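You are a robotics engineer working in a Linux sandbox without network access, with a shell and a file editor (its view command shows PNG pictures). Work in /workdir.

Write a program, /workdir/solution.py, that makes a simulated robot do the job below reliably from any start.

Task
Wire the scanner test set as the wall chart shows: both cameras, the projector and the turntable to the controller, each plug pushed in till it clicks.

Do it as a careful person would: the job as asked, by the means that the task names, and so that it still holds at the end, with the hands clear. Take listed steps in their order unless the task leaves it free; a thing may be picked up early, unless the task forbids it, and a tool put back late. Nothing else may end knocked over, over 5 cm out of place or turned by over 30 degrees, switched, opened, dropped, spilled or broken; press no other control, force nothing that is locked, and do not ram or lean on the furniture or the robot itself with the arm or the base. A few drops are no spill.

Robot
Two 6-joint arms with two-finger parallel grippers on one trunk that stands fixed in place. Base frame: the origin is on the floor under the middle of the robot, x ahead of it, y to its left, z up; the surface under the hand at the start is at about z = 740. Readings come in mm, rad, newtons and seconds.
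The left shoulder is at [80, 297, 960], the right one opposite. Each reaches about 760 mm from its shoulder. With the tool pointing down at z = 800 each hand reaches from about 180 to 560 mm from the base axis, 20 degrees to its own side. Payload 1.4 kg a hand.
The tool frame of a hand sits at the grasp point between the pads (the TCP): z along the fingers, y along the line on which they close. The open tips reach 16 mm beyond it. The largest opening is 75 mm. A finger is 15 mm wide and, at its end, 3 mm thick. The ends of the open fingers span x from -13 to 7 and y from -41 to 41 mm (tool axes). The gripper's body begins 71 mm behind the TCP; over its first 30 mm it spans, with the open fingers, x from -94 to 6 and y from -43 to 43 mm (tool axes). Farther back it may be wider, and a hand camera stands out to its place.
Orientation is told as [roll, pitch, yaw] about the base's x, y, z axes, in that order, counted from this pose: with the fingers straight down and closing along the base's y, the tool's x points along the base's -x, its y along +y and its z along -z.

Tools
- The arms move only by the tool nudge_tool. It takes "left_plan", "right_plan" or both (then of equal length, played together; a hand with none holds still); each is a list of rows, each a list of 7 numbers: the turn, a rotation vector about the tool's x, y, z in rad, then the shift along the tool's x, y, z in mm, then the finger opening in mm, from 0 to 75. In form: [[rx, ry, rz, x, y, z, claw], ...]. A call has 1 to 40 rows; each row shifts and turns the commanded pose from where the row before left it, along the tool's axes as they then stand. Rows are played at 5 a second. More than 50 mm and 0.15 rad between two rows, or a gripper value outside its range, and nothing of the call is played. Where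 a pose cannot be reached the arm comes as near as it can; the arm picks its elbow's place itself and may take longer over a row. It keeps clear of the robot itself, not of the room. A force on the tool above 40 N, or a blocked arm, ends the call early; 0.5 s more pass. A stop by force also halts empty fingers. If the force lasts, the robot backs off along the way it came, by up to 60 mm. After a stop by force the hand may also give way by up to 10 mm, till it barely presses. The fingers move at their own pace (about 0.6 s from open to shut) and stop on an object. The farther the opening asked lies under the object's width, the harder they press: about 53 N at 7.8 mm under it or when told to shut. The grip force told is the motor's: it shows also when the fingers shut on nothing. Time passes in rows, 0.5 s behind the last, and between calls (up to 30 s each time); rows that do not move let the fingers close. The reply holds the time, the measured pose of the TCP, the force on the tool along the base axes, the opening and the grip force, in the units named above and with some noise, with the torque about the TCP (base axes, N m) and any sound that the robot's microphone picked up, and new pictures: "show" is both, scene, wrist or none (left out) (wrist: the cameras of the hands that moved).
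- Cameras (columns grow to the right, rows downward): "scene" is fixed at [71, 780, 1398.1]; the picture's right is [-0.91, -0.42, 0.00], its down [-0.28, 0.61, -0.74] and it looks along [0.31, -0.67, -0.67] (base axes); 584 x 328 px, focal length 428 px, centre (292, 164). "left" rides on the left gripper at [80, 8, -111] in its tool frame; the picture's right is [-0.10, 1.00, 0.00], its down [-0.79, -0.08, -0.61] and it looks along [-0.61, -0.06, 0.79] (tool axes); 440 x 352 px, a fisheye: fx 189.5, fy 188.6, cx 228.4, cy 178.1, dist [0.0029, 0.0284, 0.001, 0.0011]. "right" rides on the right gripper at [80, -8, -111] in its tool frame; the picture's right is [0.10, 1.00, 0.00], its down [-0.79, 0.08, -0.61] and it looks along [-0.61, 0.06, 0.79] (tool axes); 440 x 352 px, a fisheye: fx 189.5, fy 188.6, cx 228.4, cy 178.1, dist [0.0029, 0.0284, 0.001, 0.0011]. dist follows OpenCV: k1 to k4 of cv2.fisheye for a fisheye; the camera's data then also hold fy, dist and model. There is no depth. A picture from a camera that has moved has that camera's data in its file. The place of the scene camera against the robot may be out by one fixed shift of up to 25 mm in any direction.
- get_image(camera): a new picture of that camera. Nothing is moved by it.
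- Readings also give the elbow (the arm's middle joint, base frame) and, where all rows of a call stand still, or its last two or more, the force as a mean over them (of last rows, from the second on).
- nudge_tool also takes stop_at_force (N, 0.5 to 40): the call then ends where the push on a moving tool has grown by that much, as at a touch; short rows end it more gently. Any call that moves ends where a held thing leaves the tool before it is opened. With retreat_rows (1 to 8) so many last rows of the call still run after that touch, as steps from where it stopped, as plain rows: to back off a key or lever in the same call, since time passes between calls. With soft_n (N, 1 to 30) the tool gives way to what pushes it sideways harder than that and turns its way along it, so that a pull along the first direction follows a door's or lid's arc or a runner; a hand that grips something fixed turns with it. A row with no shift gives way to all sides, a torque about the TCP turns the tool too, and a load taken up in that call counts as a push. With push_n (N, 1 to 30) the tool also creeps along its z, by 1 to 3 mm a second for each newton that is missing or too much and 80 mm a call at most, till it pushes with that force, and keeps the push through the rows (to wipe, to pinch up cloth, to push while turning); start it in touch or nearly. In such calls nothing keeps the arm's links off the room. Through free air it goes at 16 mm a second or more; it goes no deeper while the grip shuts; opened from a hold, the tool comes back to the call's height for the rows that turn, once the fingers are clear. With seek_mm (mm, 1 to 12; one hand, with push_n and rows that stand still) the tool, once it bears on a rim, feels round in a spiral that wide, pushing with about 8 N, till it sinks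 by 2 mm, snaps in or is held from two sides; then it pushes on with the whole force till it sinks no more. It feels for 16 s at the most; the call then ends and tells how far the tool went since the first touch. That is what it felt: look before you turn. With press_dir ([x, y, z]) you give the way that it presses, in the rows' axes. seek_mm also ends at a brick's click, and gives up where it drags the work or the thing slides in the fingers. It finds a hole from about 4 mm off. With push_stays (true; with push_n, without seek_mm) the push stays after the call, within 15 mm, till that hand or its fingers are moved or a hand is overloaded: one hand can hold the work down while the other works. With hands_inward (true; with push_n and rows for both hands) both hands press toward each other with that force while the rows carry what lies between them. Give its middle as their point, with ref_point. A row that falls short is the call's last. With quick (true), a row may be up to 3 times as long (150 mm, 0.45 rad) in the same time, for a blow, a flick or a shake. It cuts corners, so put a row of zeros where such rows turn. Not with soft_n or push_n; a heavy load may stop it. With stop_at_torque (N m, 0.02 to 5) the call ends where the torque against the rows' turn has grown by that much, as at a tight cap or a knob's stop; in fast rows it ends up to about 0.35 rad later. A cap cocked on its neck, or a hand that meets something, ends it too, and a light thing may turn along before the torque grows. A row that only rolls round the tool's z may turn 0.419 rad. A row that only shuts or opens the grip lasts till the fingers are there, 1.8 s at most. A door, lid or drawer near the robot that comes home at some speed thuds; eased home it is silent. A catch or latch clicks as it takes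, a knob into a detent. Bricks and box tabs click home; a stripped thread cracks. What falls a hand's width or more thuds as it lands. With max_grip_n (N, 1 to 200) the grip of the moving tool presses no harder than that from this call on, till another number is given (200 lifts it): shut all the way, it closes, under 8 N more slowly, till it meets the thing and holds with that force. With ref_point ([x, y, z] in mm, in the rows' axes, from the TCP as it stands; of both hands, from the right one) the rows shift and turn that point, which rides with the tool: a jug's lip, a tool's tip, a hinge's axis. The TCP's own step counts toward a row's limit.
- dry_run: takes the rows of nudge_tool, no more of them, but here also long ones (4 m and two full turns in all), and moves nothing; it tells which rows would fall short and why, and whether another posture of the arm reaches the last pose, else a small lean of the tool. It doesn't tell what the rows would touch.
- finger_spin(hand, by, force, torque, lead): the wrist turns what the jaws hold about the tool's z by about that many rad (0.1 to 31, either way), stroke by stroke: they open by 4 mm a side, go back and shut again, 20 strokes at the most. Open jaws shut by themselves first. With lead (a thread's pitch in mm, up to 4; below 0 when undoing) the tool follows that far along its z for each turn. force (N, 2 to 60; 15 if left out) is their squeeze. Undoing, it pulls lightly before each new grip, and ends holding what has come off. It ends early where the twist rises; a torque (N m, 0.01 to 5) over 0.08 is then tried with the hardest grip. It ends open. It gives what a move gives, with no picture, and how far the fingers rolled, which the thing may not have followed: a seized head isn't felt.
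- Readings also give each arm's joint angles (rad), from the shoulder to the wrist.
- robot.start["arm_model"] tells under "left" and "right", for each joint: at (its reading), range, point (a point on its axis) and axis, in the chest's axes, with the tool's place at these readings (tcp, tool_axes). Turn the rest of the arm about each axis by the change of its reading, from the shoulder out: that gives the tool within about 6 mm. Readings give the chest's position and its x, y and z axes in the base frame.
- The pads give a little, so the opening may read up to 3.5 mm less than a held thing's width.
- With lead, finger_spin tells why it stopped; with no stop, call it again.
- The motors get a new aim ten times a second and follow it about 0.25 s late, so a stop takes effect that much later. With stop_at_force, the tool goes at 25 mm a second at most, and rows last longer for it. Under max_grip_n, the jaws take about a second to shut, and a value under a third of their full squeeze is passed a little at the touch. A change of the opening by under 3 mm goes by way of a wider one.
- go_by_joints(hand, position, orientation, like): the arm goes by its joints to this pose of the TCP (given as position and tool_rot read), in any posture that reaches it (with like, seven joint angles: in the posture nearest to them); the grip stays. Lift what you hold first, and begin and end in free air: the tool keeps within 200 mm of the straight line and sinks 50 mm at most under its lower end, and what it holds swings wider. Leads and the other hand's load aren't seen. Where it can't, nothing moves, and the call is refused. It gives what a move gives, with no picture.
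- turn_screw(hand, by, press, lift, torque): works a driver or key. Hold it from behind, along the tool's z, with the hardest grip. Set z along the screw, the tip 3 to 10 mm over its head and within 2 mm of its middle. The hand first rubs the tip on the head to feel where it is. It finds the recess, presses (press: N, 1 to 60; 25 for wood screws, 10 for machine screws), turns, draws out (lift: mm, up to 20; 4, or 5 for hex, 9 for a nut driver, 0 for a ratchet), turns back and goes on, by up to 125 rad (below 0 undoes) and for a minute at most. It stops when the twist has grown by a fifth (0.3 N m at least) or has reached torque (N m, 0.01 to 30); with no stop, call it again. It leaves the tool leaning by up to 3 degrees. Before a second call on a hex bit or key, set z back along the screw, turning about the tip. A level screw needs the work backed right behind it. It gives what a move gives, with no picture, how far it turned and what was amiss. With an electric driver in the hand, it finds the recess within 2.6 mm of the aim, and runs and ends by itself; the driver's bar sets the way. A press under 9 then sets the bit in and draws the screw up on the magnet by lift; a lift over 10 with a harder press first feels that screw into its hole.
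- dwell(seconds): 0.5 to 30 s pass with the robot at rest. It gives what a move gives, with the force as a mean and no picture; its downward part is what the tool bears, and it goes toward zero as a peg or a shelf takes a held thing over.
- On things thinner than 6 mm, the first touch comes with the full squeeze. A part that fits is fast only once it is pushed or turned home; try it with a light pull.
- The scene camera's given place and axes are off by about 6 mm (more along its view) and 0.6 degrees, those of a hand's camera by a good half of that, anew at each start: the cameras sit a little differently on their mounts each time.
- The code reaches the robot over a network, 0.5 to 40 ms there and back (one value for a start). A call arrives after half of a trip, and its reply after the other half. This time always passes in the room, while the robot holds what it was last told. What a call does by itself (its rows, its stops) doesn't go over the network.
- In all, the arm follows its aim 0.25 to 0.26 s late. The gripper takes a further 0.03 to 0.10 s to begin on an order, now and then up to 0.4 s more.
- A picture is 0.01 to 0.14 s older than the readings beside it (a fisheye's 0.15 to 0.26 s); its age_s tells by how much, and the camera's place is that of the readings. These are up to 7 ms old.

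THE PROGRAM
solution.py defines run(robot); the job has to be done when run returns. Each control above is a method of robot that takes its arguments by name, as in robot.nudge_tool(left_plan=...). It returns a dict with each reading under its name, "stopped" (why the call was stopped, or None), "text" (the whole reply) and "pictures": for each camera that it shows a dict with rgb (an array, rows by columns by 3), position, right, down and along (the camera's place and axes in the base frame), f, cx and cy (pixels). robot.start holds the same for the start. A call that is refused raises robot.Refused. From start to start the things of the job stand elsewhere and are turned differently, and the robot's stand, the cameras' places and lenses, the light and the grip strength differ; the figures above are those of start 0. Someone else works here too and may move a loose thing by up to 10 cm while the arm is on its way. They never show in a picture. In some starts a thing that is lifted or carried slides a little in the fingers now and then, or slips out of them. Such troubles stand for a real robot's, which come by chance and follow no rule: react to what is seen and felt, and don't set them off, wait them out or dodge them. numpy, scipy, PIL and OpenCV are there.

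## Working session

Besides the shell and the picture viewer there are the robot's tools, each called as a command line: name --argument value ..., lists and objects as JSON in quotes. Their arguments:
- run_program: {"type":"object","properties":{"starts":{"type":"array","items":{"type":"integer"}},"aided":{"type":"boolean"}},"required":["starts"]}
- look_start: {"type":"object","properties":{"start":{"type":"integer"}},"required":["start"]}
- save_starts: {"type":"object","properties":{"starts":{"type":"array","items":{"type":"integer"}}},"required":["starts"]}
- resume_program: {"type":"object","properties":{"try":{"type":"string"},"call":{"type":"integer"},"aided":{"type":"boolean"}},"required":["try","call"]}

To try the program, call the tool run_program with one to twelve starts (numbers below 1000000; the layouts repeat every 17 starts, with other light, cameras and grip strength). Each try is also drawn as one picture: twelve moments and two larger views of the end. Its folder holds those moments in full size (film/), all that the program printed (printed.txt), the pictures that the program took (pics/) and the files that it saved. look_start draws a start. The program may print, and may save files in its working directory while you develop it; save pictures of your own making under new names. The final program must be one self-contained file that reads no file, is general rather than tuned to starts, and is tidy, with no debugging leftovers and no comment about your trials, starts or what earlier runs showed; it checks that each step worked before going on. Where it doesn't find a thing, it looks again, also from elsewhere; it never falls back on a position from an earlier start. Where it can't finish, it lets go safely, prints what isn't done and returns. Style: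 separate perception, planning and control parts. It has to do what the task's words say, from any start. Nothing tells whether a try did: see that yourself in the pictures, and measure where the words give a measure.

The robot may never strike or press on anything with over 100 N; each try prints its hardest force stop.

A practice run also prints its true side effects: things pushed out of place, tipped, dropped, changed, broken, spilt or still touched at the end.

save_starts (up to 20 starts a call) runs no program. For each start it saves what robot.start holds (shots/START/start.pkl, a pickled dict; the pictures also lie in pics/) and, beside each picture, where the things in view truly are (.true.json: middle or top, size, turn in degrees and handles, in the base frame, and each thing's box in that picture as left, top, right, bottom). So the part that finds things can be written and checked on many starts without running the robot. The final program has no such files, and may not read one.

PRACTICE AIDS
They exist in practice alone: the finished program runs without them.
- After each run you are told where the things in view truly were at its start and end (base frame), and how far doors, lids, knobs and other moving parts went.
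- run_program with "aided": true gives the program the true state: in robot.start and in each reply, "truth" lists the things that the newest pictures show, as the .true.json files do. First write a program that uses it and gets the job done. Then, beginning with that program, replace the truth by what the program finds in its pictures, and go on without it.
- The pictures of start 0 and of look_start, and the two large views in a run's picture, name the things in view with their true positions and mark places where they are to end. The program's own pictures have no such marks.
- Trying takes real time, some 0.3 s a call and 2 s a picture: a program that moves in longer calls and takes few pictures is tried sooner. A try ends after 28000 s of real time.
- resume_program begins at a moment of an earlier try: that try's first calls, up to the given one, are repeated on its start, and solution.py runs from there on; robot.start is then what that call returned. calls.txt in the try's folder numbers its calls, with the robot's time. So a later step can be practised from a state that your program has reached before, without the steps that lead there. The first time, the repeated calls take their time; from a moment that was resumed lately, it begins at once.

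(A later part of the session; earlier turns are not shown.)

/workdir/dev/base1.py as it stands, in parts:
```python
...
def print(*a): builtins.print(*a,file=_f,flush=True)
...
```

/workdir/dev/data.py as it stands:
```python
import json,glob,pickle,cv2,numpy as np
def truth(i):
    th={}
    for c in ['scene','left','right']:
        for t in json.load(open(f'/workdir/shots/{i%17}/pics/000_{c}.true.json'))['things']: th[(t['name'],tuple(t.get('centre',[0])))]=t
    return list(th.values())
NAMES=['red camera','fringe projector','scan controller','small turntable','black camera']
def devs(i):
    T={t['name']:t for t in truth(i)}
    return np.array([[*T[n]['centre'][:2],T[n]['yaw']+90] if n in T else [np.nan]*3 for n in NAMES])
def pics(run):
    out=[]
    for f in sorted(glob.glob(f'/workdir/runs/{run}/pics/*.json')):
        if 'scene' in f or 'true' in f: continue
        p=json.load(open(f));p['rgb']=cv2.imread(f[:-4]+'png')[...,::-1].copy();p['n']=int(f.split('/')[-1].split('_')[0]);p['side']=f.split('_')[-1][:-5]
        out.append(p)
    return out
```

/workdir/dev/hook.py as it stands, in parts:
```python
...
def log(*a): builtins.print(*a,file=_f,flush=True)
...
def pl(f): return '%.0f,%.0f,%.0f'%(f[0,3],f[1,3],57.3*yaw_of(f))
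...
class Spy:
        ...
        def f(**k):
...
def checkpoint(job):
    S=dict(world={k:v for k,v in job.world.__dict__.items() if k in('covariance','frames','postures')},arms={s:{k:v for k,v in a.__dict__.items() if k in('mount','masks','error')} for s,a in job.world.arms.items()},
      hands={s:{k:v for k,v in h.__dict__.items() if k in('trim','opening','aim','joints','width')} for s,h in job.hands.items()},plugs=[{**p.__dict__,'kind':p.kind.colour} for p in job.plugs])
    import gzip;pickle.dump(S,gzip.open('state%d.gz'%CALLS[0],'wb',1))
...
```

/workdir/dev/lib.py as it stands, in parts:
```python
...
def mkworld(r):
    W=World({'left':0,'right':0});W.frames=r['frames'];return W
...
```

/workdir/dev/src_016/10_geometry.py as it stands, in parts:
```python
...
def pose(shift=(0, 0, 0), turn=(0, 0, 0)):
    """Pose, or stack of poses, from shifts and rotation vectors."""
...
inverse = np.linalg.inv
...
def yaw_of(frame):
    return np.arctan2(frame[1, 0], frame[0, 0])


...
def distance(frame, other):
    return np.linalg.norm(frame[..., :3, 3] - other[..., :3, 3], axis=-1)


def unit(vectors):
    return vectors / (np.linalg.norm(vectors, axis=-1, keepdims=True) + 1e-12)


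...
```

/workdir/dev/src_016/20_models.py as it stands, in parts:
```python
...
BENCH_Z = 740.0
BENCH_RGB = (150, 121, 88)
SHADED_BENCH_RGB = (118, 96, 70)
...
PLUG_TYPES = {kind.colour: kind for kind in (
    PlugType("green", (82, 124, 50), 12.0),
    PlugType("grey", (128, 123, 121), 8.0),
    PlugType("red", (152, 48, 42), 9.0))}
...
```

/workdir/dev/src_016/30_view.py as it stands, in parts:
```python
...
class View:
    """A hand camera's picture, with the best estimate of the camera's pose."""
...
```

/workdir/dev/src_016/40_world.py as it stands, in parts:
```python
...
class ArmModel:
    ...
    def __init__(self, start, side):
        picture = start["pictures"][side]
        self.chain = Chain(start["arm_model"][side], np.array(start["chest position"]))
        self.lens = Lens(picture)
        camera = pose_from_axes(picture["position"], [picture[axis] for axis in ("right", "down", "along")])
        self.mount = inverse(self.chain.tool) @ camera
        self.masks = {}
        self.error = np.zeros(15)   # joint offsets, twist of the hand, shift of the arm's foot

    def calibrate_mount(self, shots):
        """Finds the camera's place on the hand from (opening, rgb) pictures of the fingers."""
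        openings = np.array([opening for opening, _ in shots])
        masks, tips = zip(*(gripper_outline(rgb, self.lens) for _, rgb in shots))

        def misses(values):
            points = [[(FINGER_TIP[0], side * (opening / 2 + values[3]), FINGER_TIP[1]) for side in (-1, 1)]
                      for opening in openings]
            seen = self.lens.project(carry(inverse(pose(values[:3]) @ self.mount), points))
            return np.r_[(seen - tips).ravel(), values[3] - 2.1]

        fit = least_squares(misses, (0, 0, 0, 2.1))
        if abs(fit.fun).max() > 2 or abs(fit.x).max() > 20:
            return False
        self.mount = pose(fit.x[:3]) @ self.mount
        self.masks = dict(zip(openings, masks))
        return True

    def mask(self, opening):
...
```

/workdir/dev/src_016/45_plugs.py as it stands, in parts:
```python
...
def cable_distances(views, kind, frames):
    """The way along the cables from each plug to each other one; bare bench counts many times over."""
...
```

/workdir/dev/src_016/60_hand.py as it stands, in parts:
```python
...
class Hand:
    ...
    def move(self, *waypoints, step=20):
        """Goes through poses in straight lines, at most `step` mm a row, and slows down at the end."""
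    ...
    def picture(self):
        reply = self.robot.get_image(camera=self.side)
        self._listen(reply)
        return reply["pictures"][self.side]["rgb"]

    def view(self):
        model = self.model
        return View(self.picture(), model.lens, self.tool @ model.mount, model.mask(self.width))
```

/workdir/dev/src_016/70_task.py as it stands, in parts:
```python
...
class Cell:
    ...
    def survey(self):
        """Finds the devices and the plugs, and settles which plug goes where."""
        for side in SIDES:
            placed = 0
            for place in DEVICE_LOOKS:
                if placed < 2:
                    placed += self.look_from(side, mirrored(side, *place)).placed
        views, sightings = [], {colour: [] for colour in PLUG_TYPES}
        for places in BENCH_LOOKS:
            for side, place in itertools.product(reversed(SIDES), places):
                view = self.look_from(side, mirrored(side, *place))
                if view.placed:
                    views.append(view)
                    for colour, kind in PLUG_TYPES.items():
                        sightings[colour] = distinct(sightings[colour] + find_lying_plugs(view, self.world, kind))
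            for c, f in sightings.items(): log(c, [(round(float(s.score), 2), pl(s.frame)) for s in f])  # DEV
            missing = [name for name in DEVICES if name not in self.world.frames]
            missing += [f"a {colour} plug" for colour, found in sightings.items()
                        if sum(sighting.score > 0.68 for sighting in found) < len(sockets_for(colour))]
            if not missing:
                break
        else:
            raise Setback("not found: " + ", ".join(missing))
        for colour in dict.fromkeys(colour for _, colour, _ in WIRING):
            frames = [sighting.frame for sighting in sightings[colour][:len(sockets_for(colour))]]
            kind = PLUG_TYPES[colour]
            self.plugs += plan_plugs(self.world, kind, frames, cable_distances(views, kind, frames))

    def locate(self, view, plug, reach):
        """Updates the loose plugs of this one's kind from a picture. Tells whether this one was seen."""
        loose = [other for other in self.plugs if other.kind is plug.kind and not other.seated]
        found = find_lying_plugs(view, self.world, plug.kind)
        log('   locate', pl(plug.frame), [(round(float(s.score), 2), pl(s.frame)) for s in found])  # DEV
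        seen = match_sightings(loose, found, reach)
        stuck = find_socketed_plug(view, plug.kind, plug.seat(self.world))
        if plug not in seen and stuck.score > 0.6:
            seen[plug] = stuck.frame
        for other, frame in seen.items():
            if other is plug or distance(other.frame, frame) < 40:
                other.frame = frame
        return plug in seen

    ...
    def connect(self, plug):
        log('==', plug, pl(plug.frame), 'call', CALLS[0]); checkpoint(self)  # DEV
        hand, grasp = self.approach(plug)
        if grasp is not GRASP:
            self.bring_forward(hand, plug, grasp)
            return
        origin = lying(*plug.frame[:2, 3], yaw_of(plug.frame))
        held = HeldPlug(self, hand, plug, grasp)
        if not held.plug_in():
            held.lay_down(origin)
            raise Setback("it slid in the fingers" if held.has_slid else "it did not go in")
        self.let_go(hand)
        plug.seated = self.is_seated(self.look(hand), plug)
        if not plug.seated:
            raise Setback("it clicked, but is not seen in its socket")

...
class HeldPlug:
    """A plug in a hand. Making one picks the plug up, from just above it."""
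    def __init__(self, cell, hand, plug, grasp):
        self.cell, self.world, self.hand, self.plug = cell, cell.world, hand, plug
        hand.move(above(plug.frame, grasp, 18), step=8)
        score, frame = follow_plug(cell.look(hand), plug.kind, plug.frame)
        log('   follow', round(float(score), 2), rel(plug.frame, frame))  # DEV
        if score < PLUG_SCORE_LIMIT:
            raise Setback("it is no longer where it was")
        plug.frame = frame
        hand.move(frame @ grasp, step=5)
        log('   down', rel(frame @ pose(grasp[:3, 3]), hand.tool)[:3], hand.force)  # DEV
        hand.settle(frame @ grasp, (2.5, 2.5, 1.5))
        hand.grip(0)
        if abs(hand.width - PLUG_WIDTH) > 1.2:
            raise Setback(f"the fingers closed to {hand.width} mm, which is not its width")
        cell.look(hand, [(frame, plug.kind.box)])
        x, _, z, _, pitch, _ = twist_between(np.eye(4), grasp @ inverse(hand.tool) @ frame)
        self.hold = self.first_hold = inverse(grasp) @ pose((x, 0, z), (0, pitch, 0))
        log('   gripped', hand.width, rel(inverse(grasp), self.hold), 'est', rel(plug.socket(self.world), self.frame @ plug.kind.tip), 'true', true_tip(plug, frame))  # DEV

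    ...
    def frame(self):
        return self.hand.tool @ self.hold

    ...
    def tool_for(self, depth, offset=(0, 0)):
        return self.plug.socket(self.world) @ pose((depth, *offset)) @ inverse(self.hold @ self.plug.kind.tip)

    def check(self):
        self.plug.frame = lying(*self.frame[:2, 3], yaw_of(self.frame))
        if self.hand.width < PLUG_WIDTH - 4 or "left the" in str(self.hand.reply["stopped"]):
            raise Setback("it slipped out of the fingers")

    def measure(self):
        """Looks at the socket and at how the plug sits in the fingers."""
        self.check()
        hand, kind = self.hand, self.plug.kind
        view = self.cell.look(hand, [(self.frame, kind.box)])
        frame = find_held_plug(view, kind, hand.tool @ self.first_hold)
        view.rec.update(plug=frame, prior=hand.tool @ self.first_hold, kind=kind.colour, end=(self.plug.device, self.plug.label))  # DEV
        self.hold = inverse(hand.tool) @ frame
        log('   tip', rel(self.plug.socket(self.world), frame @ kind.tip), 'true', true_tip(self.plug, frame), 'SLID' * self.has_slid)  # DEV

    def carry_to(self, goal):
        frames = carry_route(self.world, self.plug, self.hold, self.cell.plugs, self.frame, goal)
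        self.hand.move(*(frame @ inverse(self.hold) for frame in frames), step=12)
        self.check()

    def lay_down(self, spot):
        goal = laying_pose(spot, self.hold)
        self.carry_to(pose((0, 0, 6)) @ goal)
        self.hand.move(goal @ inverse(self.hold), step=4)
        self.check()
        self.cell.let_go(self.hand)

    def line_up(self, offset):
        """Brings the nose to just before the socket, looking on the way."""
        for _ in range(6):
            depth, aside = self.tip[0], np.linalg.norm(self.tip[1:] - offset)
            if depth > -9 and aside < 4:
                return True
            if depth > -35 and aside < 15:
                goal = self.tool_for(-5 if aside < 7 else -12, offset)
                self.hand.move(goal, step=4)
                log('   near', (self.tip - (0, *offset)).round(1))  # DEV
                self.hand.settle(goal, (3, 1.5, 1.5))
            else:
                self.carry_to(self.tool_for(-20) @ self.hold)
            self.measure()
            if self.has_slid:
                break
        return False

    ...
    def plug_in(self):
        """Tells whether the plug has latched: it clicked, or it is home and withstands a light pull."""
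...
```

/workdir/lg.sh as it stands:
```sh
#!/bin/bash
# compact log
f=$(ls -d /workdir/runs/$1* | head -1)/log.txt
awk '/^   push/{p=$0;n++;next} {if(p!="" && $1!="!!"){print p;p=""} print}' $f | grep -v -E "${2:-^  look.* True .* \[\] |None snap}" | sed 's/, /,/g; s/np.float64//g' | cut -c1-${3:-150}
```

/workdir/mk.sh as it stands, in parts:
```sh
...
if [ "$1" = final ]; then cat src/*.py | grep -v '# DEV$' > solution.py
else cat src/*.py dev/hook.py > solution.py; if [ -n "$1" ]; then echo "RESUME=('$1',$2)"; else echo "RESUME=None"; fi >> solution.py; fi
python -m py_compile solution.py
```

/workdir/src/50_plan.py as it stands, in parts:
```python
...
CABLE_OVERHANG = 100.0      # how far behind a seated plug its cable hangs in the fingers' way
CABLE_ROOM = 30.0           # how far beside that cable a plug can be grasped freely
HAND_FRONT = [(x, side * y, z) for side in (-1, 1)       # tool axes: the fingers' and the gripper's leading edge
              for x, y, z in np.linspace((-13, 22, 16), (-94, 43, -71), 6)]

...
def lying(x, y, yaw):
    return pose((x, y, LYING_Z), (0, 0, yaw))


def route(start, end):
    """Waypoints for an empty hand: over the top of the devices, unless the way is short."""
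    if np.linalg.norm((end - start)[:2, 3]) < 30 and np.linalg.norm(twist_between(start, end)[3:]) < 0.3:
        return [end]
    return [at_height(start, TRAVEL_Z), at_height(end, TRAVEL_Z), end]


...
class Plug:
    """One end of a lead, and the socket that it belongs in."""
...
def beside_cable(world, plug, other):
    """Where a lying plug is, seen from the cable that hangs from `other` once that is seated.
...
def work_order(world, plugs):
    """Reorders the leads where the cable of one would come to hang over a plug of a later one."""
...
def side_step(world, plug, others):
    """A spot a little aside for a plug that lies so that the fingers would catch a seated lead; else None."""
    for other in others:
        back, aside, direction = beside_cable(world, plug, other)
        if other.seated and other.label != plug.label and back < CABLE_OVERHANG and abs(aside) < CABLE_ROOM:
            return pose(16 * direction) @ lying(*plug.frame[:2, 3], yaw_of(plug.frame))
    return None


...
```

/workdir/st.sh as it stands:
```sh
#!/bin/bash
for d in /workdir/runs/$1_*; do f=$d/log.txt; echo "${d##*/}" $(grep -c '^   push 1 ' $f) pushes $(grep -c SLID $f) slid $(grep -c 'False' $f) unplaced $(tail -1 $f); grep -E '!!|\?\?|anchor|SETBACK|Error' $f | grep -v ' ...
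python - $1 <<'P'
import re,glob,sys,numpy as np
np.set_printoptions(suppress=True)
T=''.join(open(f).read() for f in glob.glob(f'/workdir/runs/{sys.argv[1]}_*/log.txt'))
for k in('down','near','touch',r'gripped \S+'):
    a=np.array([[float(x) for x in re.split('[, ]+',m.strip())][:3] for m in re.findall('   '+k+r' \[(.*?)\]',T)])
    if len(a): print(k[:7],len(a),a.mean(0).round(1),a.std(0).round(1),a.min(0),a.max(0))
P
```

```bash
cd /workdir && cat > dev/o1.py <<'E'
exec(open('/workdir/dev/lib.py').read())
import gzip;seen=set()
for run in sorted(_g.glob('/workdir/runs/01[3467]_*')):
    L=int(run.split('start')[1])%17;F=sorted(_g.glob(run+'/state*.gz'),key=lambda f:int(f.split('state')[1][:-3]))
    if L in seen or not F: continue
    seen.add(L);S=pickle.load(gzip.open(F[0]));W=mkworld(S['world']);P=[Plug(PLUG_TYPES[d['kind']],d['frame'],d['device'],d['label']) for d in S['plugs']]
    def worst(P): return min((round(b[1]+max(b[0]-100,0)),round(b[0]),p.label,o.label) for i,o in enumerate(P) for p in P[i:] if p.label!=o.label for b in [beside_cable(W,p,o)])
    O=work_order(W,P);print(L,worst(P),'' if O==P else ([p.label for p in O[::2]],worst(O)))
E
python dev/o1.py
```

```text
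0 (49, 95, 'CAM A', 'CAM B') 
13 (57, 131, 'CAM A', 'CAM B') 
1 (43, 93, 'CAM A', 'LIGHT') 
2 (55, 65, 'CAM A', 'LIGHT') 
5 (37, 116, 'CAM B', 'CAM A') 
8 (24, 59, 'CAM B', 'DRIVE') (['LIGHT', 'CAM B', 'DRIVE', 'CAM A'], (94, 20, 'DRIVE', 'CAM B'))
12 (67, 115, 'CAM A', 'LIGHT') 
14 (79, 44, 'CAM B', 'DRIVE') 
3 (44, 54, 'CAM A', 'LIGHT') 
4 (31, 68, 'CAM B', 'DRIVE') (['LIGHT', 'CAM A', 'CAM B', 'DRIVE'], (63, 65, 'CAM A', 'LIGHT'))
6 (44, 62, 'CAM A', 'LIGHT') 
7 (38, 106, 'CAM A', 'CAM B') 
9 (46, 99, 'CAM B', 'CAM A') 
10 (15, 57, 'CAM B', 'DRIVE') (['LIGHT', 'CAM B', 'DRIVE', 'CAM A'], (36, 122, 'CAM A', 'CAM B'))
15 (39, 36, 'CAM B', 'DRIVE') 
16 (42, 78, 'CAM B', 'DRIVE') 
```

```bash
cd /workdir && python - <<'E'
def sub(p,*pairs):
    s=open(p).read()
    for a,b in pairs:
        assert a in s,(p,a); s=s.replace(a,b)
    open(p,'w').write(s)
sub('src/20_models.py',("BENCH_RGB = (150","WALL_RGB = (174, 168, 166)\nBENCH_RGB = (150"))
sub('src/40_world.py',
("        self.masks = {}\n","        self.masks = {}\n        self.white_balance = np.ones(3)\n"),
('''"""Finds the camera's place on the hand from (opening, rgb) pictures of the fingers."""''','''"""Finds the camera's place on the hand and its colour cast from (opening, rgb) pictures of the fingers."""'''),
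("        self.masks = dict(zip(openings, masks))\n","        self.masks = dict(zip(openings, masks))\n        self.white_balance = WALL_RGB / np.median(shots[0][1][self.lens.lit & ~masks[0]], axis=0)\n"))
sub('src/60_hand.py',("View(self.picture(), model.lens","View(self.picture() * model.white_balance, model.lens"))
sub('src/70_task.py',
("'SLID' * self.has_slid","'SLID' * int(self.has_slid)"),
('''cable_distances(views, kind, frames))
''','''cable_distances(views, kind, frames))
        self.plugs = work_order(self.world, self.plugs)
'''),
("if other is plug or distance(other.frame, frame) < 40:","if other is plug or (distance(other.frame, frame) < 40 and distance(view.camera, frame) < 230):"),
('''        origin = lying(*plug.frame[:2, 3], yaw_of(plug.frame))
        held = HeldPlug(self, hand, plug, grasp)
        if not held.plug_in():
            held.lay_down(origin)
''','''        spot = side_step(self.world, plug, self.plugs)
        held = HeldPlug(self, hand, plug, grasp)
        if spot is not None:
            log('   side step', pl(spot))  # DEV
            held.lay_down(spot)
            return
        if not held.plug_in():
            held.lay_down(held.refuge)
'''),
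('''        plug.frame = frame
        hand.move(frame @ grasp''','''        plug.frame = frame
        self.refuge = levelled(frame)   # where it is laid down if it will not go in
        hand.move(frame @ grasp'''),
("self.plug.frame = lying(*self.frame[:2, 3], yaw_of(self.frame))","self.plug.frame = levelled(self.frame)"),
('''        self.hand.move(*(frame @ inverse(self.hold) for frame in frames), step=12)
        self.check()
''','''        self.hand.move(*(frame @ inverse(self.hold) for frame in frames), step=12)
        self.check()
        return distance(self.frame, goal) < 18
'''),
('''    def carry_to(self, goal):
''','''    def carry_to(self, goal):
        """Tells whether the plug got there; a lead may hold the hand back."""
'''),
('''        self.carry_to(pose((0, 0, 6)) @ goal)
''','''        if distance(self.frame, goal) > 22:
            self.carry_to(pose((0, 0, 6)) @ goal)
'''),
('''            else:
                self.carry_to(self.tool_for(-20) @ self.hold)
''','''            elif not self.carry_to(self.tool_for(-20) @ self.hold):
                self.refuge = pose(SIDE_STEP * unit((levelled(self.frame) - self.refuge)[:3, 3])) @ self.refuge
                break
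'''))
sub('src/50_plan.py',
("pose(16 * direction) @ lying(*plug.frame[:2, 3], yaw_of(plug.frame))","pose(SIDE_STEP * direction) @ levelled(plug.frame)"),
("can be grasped freely\n","can be grasped freely\nSIDE_STEP = 16.0            # how far a cable between the fingers may be bent aside\n"),
('''def route(start''','''def levelled(frame):
    """The frame of a plug that lies on the bench right under this one."""
    return lying(*frame[:2, 3], yaw_of(frame))


def route(start'''))
sub('dev/hook.py',("'mount','masks','error'","'mount','masks','error','white_balance'"))
E
cat > dev/sub.py <<'E'
def sub(p,*pairs):
    s=open(p).read()
    for a,b in pairs:
        assert a in s,(p,a); s=s.replace(a,b)
    open(p,'w').write(s)
E
./mk.sh; sed -i 's/anchor|SETBACK/side step|SETBACK/' st.sh
```

```text
(no output)
```

run_program --starts '[27,28,38,42,39,41]' --aided true

```text
start 27: the program ran to its end; ended at 415 s after 385 calls; force stops 0; side effects: none; picture: runs/018_start27/film.png
truly, at the start (base frame, mm): green data lead middle [234.0, 235.0, 743.0]; green data plug middle [324.0, 65.0, 748.0], turned -93.0 degrees; green data plug middle [339.0, 396.0, 748.0], turned -93.0 degrees; grey trigger lead middle [297.0, 208.0, 744.0]; grey trigger plug middle [354.0, 135.0, 748.0], turned -95.0 degrees; grey trigger plug middle [367.0, 270.0, 748.0], turned -95.0 degrees; red drive lead middle [309.0, -92.0, 744.0]; red drive plug middle [387.0, -43.0, 748.0], turned -105.0 degrees; red drive plug middle [352.0, -174.0, 748.0], turned -105.0 degrees; green data lead middle [289.0, -156.0, 743.0]; green data plug middle [388.0, 9.0, 748.0], turned -91.0 degrees; green data plug middle [385.0, -323.0, 748.0], turned -91.0 degrees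; fringe projector middle [507.0, 300.0, 795.0], turned -93.0 degrees; red camera middle [509.0, 415.0, 795.0], turned -90.0 degrees; scan controller middle [516.0, 76.0, 784.0], turned -90.0 degrees; small turntable middle [518.0, -146.0, 787.0], turned -97.0 degrees
truly, at the end (base frame, mm): green data lead middle [339.0, 259.0, 758.0]; green data plug middle [445.0, 104.0, 780.0], turned -90.0 degrees; green data plug middle [439.0, 415.0, 780.0], turned -90.0 degrees; grey trigger lead middle [377.0, 232.0, 775.0]; grey trigger plug middle [444.0, 160.0, 780.0], turned -91.0 degrees; grey trigger plug middle [434.0, 303.0, 780.0], turned -92.0 degrees; red drive lead middle [379.0, -70.0, 773.0]; red drive plug middle [443.0, -8.0, 780.0], turned -91.0 degrees; red drive plug middle [446.0, -137.0, 780.0], turned -96.0 degrees; green data lead middle [344.0, -114.0, 757.0]; green data plug middle [445.0, 49.0, 779.0], turned -91.0 degrees; green data plug middle [435.0, -282.0, 780.0], turned -93.0 degrees; red camera middle [509.0, 415.0, 795.0], turned -90.0 degrees; fringe projector middle [507.0, 300.0, 795.0], turned -93.0 degrees; black camera middle [506.0, -286.0, 795.0], turned -93.0 degrees; camera lens middle [340.0, -665.0, 765.0], turned -90.0 degrees
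All eight plugs are home.

start 28: the program ran to its end; ended at 318 s after 283 calls; force stops 0; side effects: none; picture: runs/018_start28/film.png
truly, at the start (base frame, mm): green data lead middle [316.0, 276.0, 743.0]; green data plug middle [394.0, 99.0, 748.0], turned -97.0 degrees; green data plug middle [433.0, 429.0, 748.0], turned -97.0 degrees; grey trigger lead middle [364.0, 212.0, 744.0]; grey trigger plug middle [446.0, 167.0, 748.0], turned -72.0 degrees; grey trigger plug middle [403.0, 296.0, 748.0], turned -72.0 degrees; red drive lead middle [362.0, -76.0, 744.0]; red drive plug middle [416.0, 0.0, 748.0], turned -82.0 degrees; red drive plug middle [434.0, -134.0, 748.0], turned -82.0 degrees; green data lead middle [336.0, -117.0, 743.0]; green data plug middle [419.0, 57.0, 748.0], turned -85.0 degrees; green data plug middle [449.0, -274.0, 748.0], turned -85.0 degrees; fringe projector middle [570.0, 284.0, 795.0], turned -97.0 degrees; small turntable middle [557.0, -136.0, 787.0], turned -85.0 degrees; scan controller middle [561.0, 65.0, 784.0], turned -92.0 degrees; red camera middle [573.0, 421.0, 795.0], turned -90.0 degrees
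truly, at the end (base frame, mm): green data lead middle [398.0, 261.0, 758.0]; green data plug middle [492.0, 96.0, 780.0], turned -92.0 degrees; green data plug middle [503.0, 421.0, 780.0], turned -90.0 degrees; grey trigger lead middle [433.0, 227.0, 774.0]; grey trigger plug middle [492.0, 153.0, 780.0], turned -94.0 degrees; grey trigger plug middle [498.0, 293.0, 780.0], turned -97.0 degrees; red drive lead middle [421.0, -80.0, 774.0]; red drive plug middle [486.0, -16.0, 780.0], turned -92.0 degrees; red drive plug middle [485.0, -142.0, 780.0], turned -85.0 degrees; green data lead middle [401.0, -123.0, 757.0]; green data plug middle [489.0, 40.0, 780.0], turned -92.0 degrees; green data plug middle [505.0, -279.0, 780.0], turned -83.0 degrees; red camera middle [573.0, 421.0, 795.0], turned -90.0 degrees; fringe projector middle [570.0, 284.0, 795.0], turned -97.0 degrees; black camera middle [575.0, -271.0, 795.0], turned -84.0 degrees; camera lens middle [390.0, -665.0, 765.0], turned -90.0 degrees
All eight plugs are home.

start 38: the program ran to its end; ended at 359 s after 322 calls; force stops 0; side effects: none; picture: runs/018_start38/film.png
truly, at the start (base frame, mm): green data lead middle [275.0, 293.0, 743.0]; green data plug middle [393.0, 141.0, 748.0], turned -83.0 degrees; green data plug middle [352.0, 470.0, 748.0], turned -83.0 degrees; grey trigger lead middle [317.0, 279.0, 744.0]; grey trigger plug middle [384.0, 215.0, 748.0], turned -87.0 degrees; grey trigger plug middle [377.0, 351.0, 748.0], turned -87.0 degrees; red drive lead middle [312.0, -71.0, 744.0]; red drive plug middle [363.0, 6.0, 748.0], turned -81.0 degrees; red drive plug middle [386.0, -128.0, 748.0], turned -80.0 degrees; green data lead middle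 [266.0, -79.0, 743.0]; green data plug middle [390.0, 68.0, 748.0], turned -100.0 degrees; green data plug middle [335.0, -259.0, 748.0], turned -100.0 degrees; fringe projector middle [510.0, 342.0, 795.0], turned -81.0 degrees; small turntable middle [522.0, -95.0, 787.0], turned -95.0 degrees; scan controller middle [529.0, 120.0, 784.0], turned -90.0 degrees; red camera middle [520.0, 492.0, 795.0], turned -86.0 degrees
truly, at the end (base frame, mm): green data lead middle [360.0, 315.0, 758.0]; green data plug middle [458.0, 148.0, 780.0], turned -90.0 degrees; green data plug middle [449.0, 488.0, 780.0], turned -87.0 degrees; grey trigger lead middle [382.0, 261.0, 773.0]; grey trigger plug middle [457.0, 204.0, 780.0], turned -89.0 degrees; grey trigger plug middle [438.0, 331.0, 780.0], turned -81.0 degrees; red drive lead middle [388.0, -23.0, 774.0]; red drive plug middle [457.0, 36.0, 780.0], turned -91.0 degrees; red drive plug middle [450.0, -90.0, 780.0], turned -95.0 degrees; green data lead middle [365.0, -82.0, 758.0]; green data plug middle [459.0, 92.0, 780.0], turned -90.0 degrees; green data plug middle [452.0, -245.0, 780.0], turned -81.0 degrees; fringe projector middle [510.0, 342.0, 795.0], turned -81.0 degrees; red camera middle [520.0, 492.0, 795.0], turned -86.0 degrees; black camera middle [522.0, -234.0, 795.0], turned -81.0 degrees; camera lens middle [340.0, -615.0, 765.0], turned -90.0 degrees
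All eight plugs are home.

start 42: the program ran to its end; ended at 342 s after 309 calls; force stops 0; side effects: none; picture: runs/018_start42/film.png
truly, at the start (base frame, mm): green data lead middle [288.0, 277.0, 743.0]; green data plug middle [358.0, 97.0, 748.0], turned -100.0 degrees; green data plug middle [411.0, 426.0, 748.0], turned -99.0 degrees; grey trigger lead middle [397.0, 144.0, 744.0]; grey trigger plug middle [466.0, 81.0, 748.0], turned -86.0 degrees; grey trigger plug middle [456.0, 217.0, 748.0], turned -86.0 degrees; red drive lead middle [391.0, -132.0, 744.0]; red drive plug middle [438.0, -52.0, 748.0], turned -77.0 degrees; red drive plug middle [467.0, -185.0, 748.0], turned -77.0 degrees; green data lead middle [350.0, -152.0, 743.0]; green data plug middle [445.0, 15.0, 748.0], turned -89.0 degrees; green data plug middle [450.0, -317.0, 748.0], turned -89.0 degrees; fringe projector middle [570.0, 284.0, 795.0], turned -97.0 degrees; camera lens middle [390.0, -665.0, 765.0], turned -90.0 degrees; red camera middle [576.0, 445.0, 795.0], turned -82.0 degrees; scan controller middle [572.0, 80.0, 784.0], turned -88.0 degrees
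truly, at the end (base frame, mm): green data lead middle [404.0, 265.0, 758.0]; green data plug middle [500.0, 105.0, 780.0], turned -88.0 degrees; green data plug middle [506.0, 436.0, 780.0], turned -83.0 degrees; grey trigger lead middle [434.0, 230.0, 776.0]; grey trigger plug middle [495.0, 161.0, 780.0], turned -88.0 degrees; grey trigger plug middle [498.0, 293.0, 780.0], turned -97.0 degrees; red drive lead middle [443.0, -80.0, 775.0]; red drive plug middle [503.0, -7.0, 780.0], turned -87.0 degrees; red drive plug middle [507.0, -150.0, 780.0], turned -91.0 degrees; green data lead middle [396.0, -115.0, 758.0]; green data plug middle [502.0, 49.0, 780.0], turned -88.0 degrees; green data plug middle [487.0, -279.0, 780.0], turned -91.0 degrees; red camera middle [576.0, 446.0, 795.0], turned -82.0 degrees; fringe projector middle [570.0, 284.0, 795.0], turned -97.0 degrees; black camera middle [558.0, -280.0, 795.0], turned -91.0 degrees; camera lens middle [390.0, -665.0, 765.0], turned -90.0 degrees
green plug for CAM B on the controller: it slid in the fingers
All eight plugs are home.

start 39: the program ran to its end; ended at 373 s after 338 calls; force stops 3, the hardest at 40 N; side effects: none; picture: runs/018_start39/film.png
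truly, at the start (base frame, mm): green data lead middle [356.0, 149.0, 743.0]; green data plug middle [475.0, -22.0, 748.0], turned -85.0 degrees; green data plug middle [447.0, 309.0, 748.0], turned -85.0 degrees; grey trigger lead middle [374.0, 66.0, 744.0]; grey trigger plug middle [462.0, 34.0, 748.0], turned -63.0 degrees; grey trigger plug middle [401.0, 155.0, 748.0], turned -63.0 degrees; red drive lead middle [387.0, -193.0, 744.0]; red drive plug middle [441.0, -118.0, 748.0], turned -83.0 degrees; red drive plug middle [459.0, -253.0, 748.0], turned -83.0 degrees; green data lead middle [289.0, -188.0, 743.0]; green data plug middle [391.0, -25.0, 748.0], turned -91.0 degrees; green data plug middle [383.0, -356.0, 748.0], turned -91.0 degrees; small turntable middle [574.0, -237.0, 787.0], turned -83.0 degrees; fringe projector middle [554.0, 197.0, 795.0], turned -89.0 degrees; scan controller middle [579.0, -30.0, 784.0], turned -90.0 degrees; black camera middle [561.0, -379.0, 795.0], turned -90.0 degrees
truly, at the end (base frame, mm): green data lead middle [397.0, 168.0, 758.0]; green data plug middle [509.0, -2.0, 780.0], turned -90.0 degrees; green data plug middle [502.0, 324.0, 780.0], turned -82.0 degrees; grey trigger lead middle [432.0, 122.0, 774.0]; grey trigger plug middle [506.0, 54.0, 780.0], turned -90.0 degrees; grey trigger plug middle [481.0, 196.0, 780.0], turned -89.0 degrees; red drive lead middle [442.0, -183.0, 775.0]; red drive plug middle [507.0, -114.0, 780.0], turned -90.0 degrees; red drive plug middle [502.0, -246.0, 780.0], turned -83.0 degrees; green data lead middle [406.0, -218.0, 757.0]; green data plug middle [508.0, -58.0, 780.0], turned -90.0 degrees; green data plug middle [500.0, -377.0, 779.0], turned -89.0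 degrees; black camera middle [571.0, -377.0, 795.0], turned -91.0 degrees; red camera middle [571.0, 334.0, 795.0], turned -81.0 degrees; small turntable middle [574.0, -237.0, 787.0], turned -83.0 degrees; fringe projector middle [554.0, 197.0, 795.0], turned -89.0 degrees
green plug for CAM B on the black camera: it clicked, but is not seen in its socket
green plug for CAM B on the black camera: the hand did not get over it
All eight plugs are home.

start 41: the program ran to its end; ended at 360 s after 322 calls; force stops 0; side effects: none; picture: runs/018_start41/film.png
truly, at the start (base frame, mm): green data lead middle [236.0, 190.0, 743.0]; green data plug middle [344.0, 30.0, 748.0], turned -87.0 degrees; green data plug middle [324.0, 362.0, 748.0], turned -87.0 degrees; grey trigger lead middle [329.0, 190.0, 744.0]; grey trigger plug middle [357.0, 101.0, 748.0], turned -116.0 degrees; grey trigger plug middle [416.0, 224.0, 748.0], turned -116.0 degrees; red drive lead middle [315.0, -128.0, 744.0]; red drive plug middle [391.0, -76.0, 748.0], turned -103.0 degrees; red drive plug middle [361.0, -208.0, 748.0], turned -103.0 degrees; green data lead middle [294.0, -194.0, 743.0]; green data plug middle [373.0, -18.0, 748.0], turned -83.0 degrees; green data plug middle [410.0, -348.0, 748.0], turned -83.0 degrees; small turntable middle [506.0, -199.0, 787.0], turned -86.0 degrees; fringe projector middle [523.0, 228.0, 795.0], turned -84.0 degrees; scan controller middle [519.0, 8.0, 784.0], turned -96.0 degrees; black camera middle [527.0, -323.0, 795.0], turned -89.0 degrees
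truly, at the end (base frame, mm): green data lead middle [351.0, 210.0, 758.0]; green data plug middle [451.0, 43.0, 780.0], turned -96.0 degrees; green data plug middle [453.0, 363.0, 780.0], turned -95.0 degrees; grey trigger lead middle [385.0, 158.0, 772.0]; grey trigger plug middle [455.0, 98.0, 780.0], turned -94.0 degrees; grey trigger plug middle [451.0, 220.0, 780.0], turned -84.0 degrees; red drive lead middle [374.0, -136.0, 775.0]; red drive plug middle [438.0, -69.0, 780.0], turned -95.0 degrees; red drive plug middle [434.0, -205.0, 780.0], turned -86.0 degrees; green data lead middle [350.0, -167.0, 758.0]; green data plug middle [445.0, -13.0, 780.0], turned -96.0 degrees; green data plug middle [455.0, -325.0, 780.0], turned -89.0 degrees; black camera middle [527.0, -323.0, 795.0], turned -89.0 degrees; red camera middle [523.0, 356.0, 795.0], turned -95.0 degrees; small turntable middle [506.0, -199.0, 787.0], turned -86.0 degrees; fringe projector middle [523.0, 228.0, 795.0], turned -84.0 degrees
All eight plugs are home.
```

```bash
cd /workdir; ./st.sh 018; ./lg.sh 018_start39 'None snap|near|touch' 135 | sed 's/(the readings.*//' | awk '/== green plug for CAM B on the black/{p=1} p' | head -48
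```

```text
018_start27 8 pushes 0 slid 0 unplaced real 555 cpu 19
   side step 360,92,0
   side step 359,100,3
018_start28 8 pushes 0 slid 0 unplaced real 431 cpu 17
018_start38 8 pushes 0 slid 0 unplaced real 470 cpu 18
018_start39 9 pushes 0 slid 0 unplaced real 496 cpu 20
   !! 276 stopped in row 2 (right hand): the arm was blocked; 
   SETBACK it clicked,but is not seen in its socket
   !! 287 stopped in row 3 (right hand): the force on the tool passed its limit at 40 N (the readings are from after the stop); 
   !! 295 stopped in row 16 (right hand): the force on the tool passed its limit at 40 N (the readings are from after the stop); 
   !! 303 stopped in row 17 (right hand): the force on the tool passed its limit at 40 N (the readings are from after the stop); 
   SETBACK the hand did not get over it
018_start41 8 pushes 0 slid 0 unplaced real 488 cpu 17
018_start42 8 pushes 1 slid 0 unplaced real 468 cpu 18
   SETBACK it slid in the fingers
down 56 [-0.   0.1  0.5] [1.6 1.5 1. ] [-3.7 -3.3 -0.7] [5.7 4.9 4.4]
near 49 [-5.9 -0.  -1. ] [0.9 1.  0.7] [-7.9 -2.1 -2.7] [-3.6  2.5  0.6]
touch 49 [-1.4 -0.1 -0.7] [1.5 0.8 0.7] [-3.7 -1.6 -2.2] [6.7 2.1 0.7]
gripped 56 [-0.7  0.  -0.3] [1.2 0.  0.8] [-6.1  0.  -3.7] [1.6 0.  2.2]
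== green plug for CAM B on the black camera 386,-356,-3 call 249
  look 51 r True [1.8,0.3,0.1,0.2,-0.5,-0.0] 303 0.96 [] 0.1s call 253
   locate 386,-356,-3 [(0.93,'386,-355,-3')]
  look 52 r True [0.1,-0.0,0.1,0.1,0.1,-0.1] 251 0.84 [] 0.2s call 256
   follow 0.88 [2.9,0.6,-0.8,-1.9,0.0,2.0]
   down [2.1,-2.4,1.8] [-3.6 -0.4  3. ]
  look 53 r True [-0.1,-0.6,0.3,-0.1,0.0,-0.3] 241 0.98 [] 0.1s call 260
   gripped 17.1 [0.4,0.0,-0.8,0.0,0.1,0.0] est [-93.0,24.5,-32.9,-2.1,0.1,-1.4] true [-94.5,25.0,-31.5,0.0,-1.0,0.0]
  look 54 r True [-0.3,0.8,0.1,0.0,0.0,0.3] 253 0.94 [] 0.1s call 262
   tip [-20.4,3.1,-0.8,-0.2,-0.6,0.4] true [-21.5,4.0,0.5,0.0,-1.0,2.0] 
  look 55 r True [-1.0,0.2,-0.7,0.0,0.2,-0.2] 233 0.92 [] 0.1s call 265
   tip [-8.2,0.1,-0.7,0.1,0.9,-0.5] true [-7.5,0.5,1.0,0.0,0.0,1.0] 
   !! 276 stopped in row 2 (right hand): the arm was blocked; the commanded pose is now the measured one None
   push 15.5 [28.5,1.8,-1.0,-0.3,-0.8,0.4] [ 1.6  0.2 -1.3] 17.1
  look 56 r True [0.2,-0.7,0.3,-0.0,-0.1,-0.1] 186 0.81 ['black camera'] 0.3s call 278
   tip [23.9,-3.9,-0.7,-0.3,-0.8,-2.6] true [10.5,0.5,0.5,0.0,-1.0,1.0] 
   pull 0 [23.7 -4.6  0.2] [11.4 -1.2 -8.6]
   pull 2 [21.4 -4.2 -0.2] [12.8 -0.6 -8.2]
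   pull 4 [14.8 -2.7 -0.7] [12.8 -0.8 -7.6]
  look 57 r True [-0.4,1.3,-0.5,0.2,0.0,-0.1] 196 0.79 [] 0.2s call 285
   seated? CAM B black camera 0.71 [-3.5,0.9,-0.2,-0.0,-0.5,-2.9]
   SETBACK it clicked,but is not seen in its socket
== green plug for CAM B on the black camera 510,-375,1 call 285
   !! 287 stopped in row 3 (right hand): the force on the tool passed its limit at 40 N 
  look 58 r True [0.3,0.1,0.9,-0.1,-0.0,0.1] 191 0.79 [] 0.2s call 289
   locate 510,-375,1 [(0.53,'524,-370,-159')]
  look 59 r True [-0.8,-0.6,5.0,-0.3,-0.3,0.1] 195 0.76 [] 0.2s call 293
   locate 524,-370,-159 [(0.62,'518,-365,-7')]
   !! 295 stopped in row 16 (right hand): the force on the tool passed its limit at 40 N 
  look 60 r True [-1.3,0.5,-2.3,0.3,0.5,-0.1] 187 0.83 [] 0.2s call 297
   locate 518,-365,-7 [(0.54,'526,-383,155')]
  look 61 r True [-0.5,1.2,3.7,0.3,0.0,0.1] 126 0.81 [] 0.2s call 301
   locate 526,-383,155 [(0.66,'516,-381,9')]
   !! 303 stopped in row 17 (right hand): the force on the tool passed its limit at 40 N 
  look 62 r True [-0.3,-1.0,-1.9,-0.5,-0.1,-0.2] 237 0.89 [] 0.1s call 305
   locate 516,-381,9 [(0.55,'548,-366,3')]
   SETBACK the hand did not get over it
== green plug for CAM B on the black camera 498,-374,1 call 305
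  look 63 r True [-0.5,0.6,-0.6,0.2,0.1,-0.0] 230 0.93 [] 0.1s call 309
   locate 498,-374,1 [(0.51,'533,-370,-156')]
  look 64 r True [-0.2,-0.1,0.9,0.0,-0.1,0.1] 240 0.96 [] 0.1s call 312
   follow 0.89 [-0.5,-0.3,-0.1,-0.9,0.1,-0.2]
   down [-1.1,-1.4,-0.6] [ 0.1 -2.2  4.1]
  look 65 r True [-0.1,-0.8,-0.4,0.0,0.0,-0.2] 215 0.97 [] 0.1s call 315
   gripped 17.1 [1.6,0.0,2.2,0.0,-0.2,0.0] est [6.7,-0.5,0.2,-0.9,-0.8,-0.2] true [10.5,-0.2,0.0,0.0,-2.0,2.0]
   push 9 [10.6,-1.0,1.3,-0.2,-0.3,0.1] [-15.    0.    3.5] 17.1
  look 66 r True [0.5,0.3,-0.1,-0.1,-0.1,0.1] 229 0.92 [] 0.1s call 326
   seated? CAM B black camera 0.9 [-2.6,-0.4,-0.1,0.1,-0.7,0.9]
```

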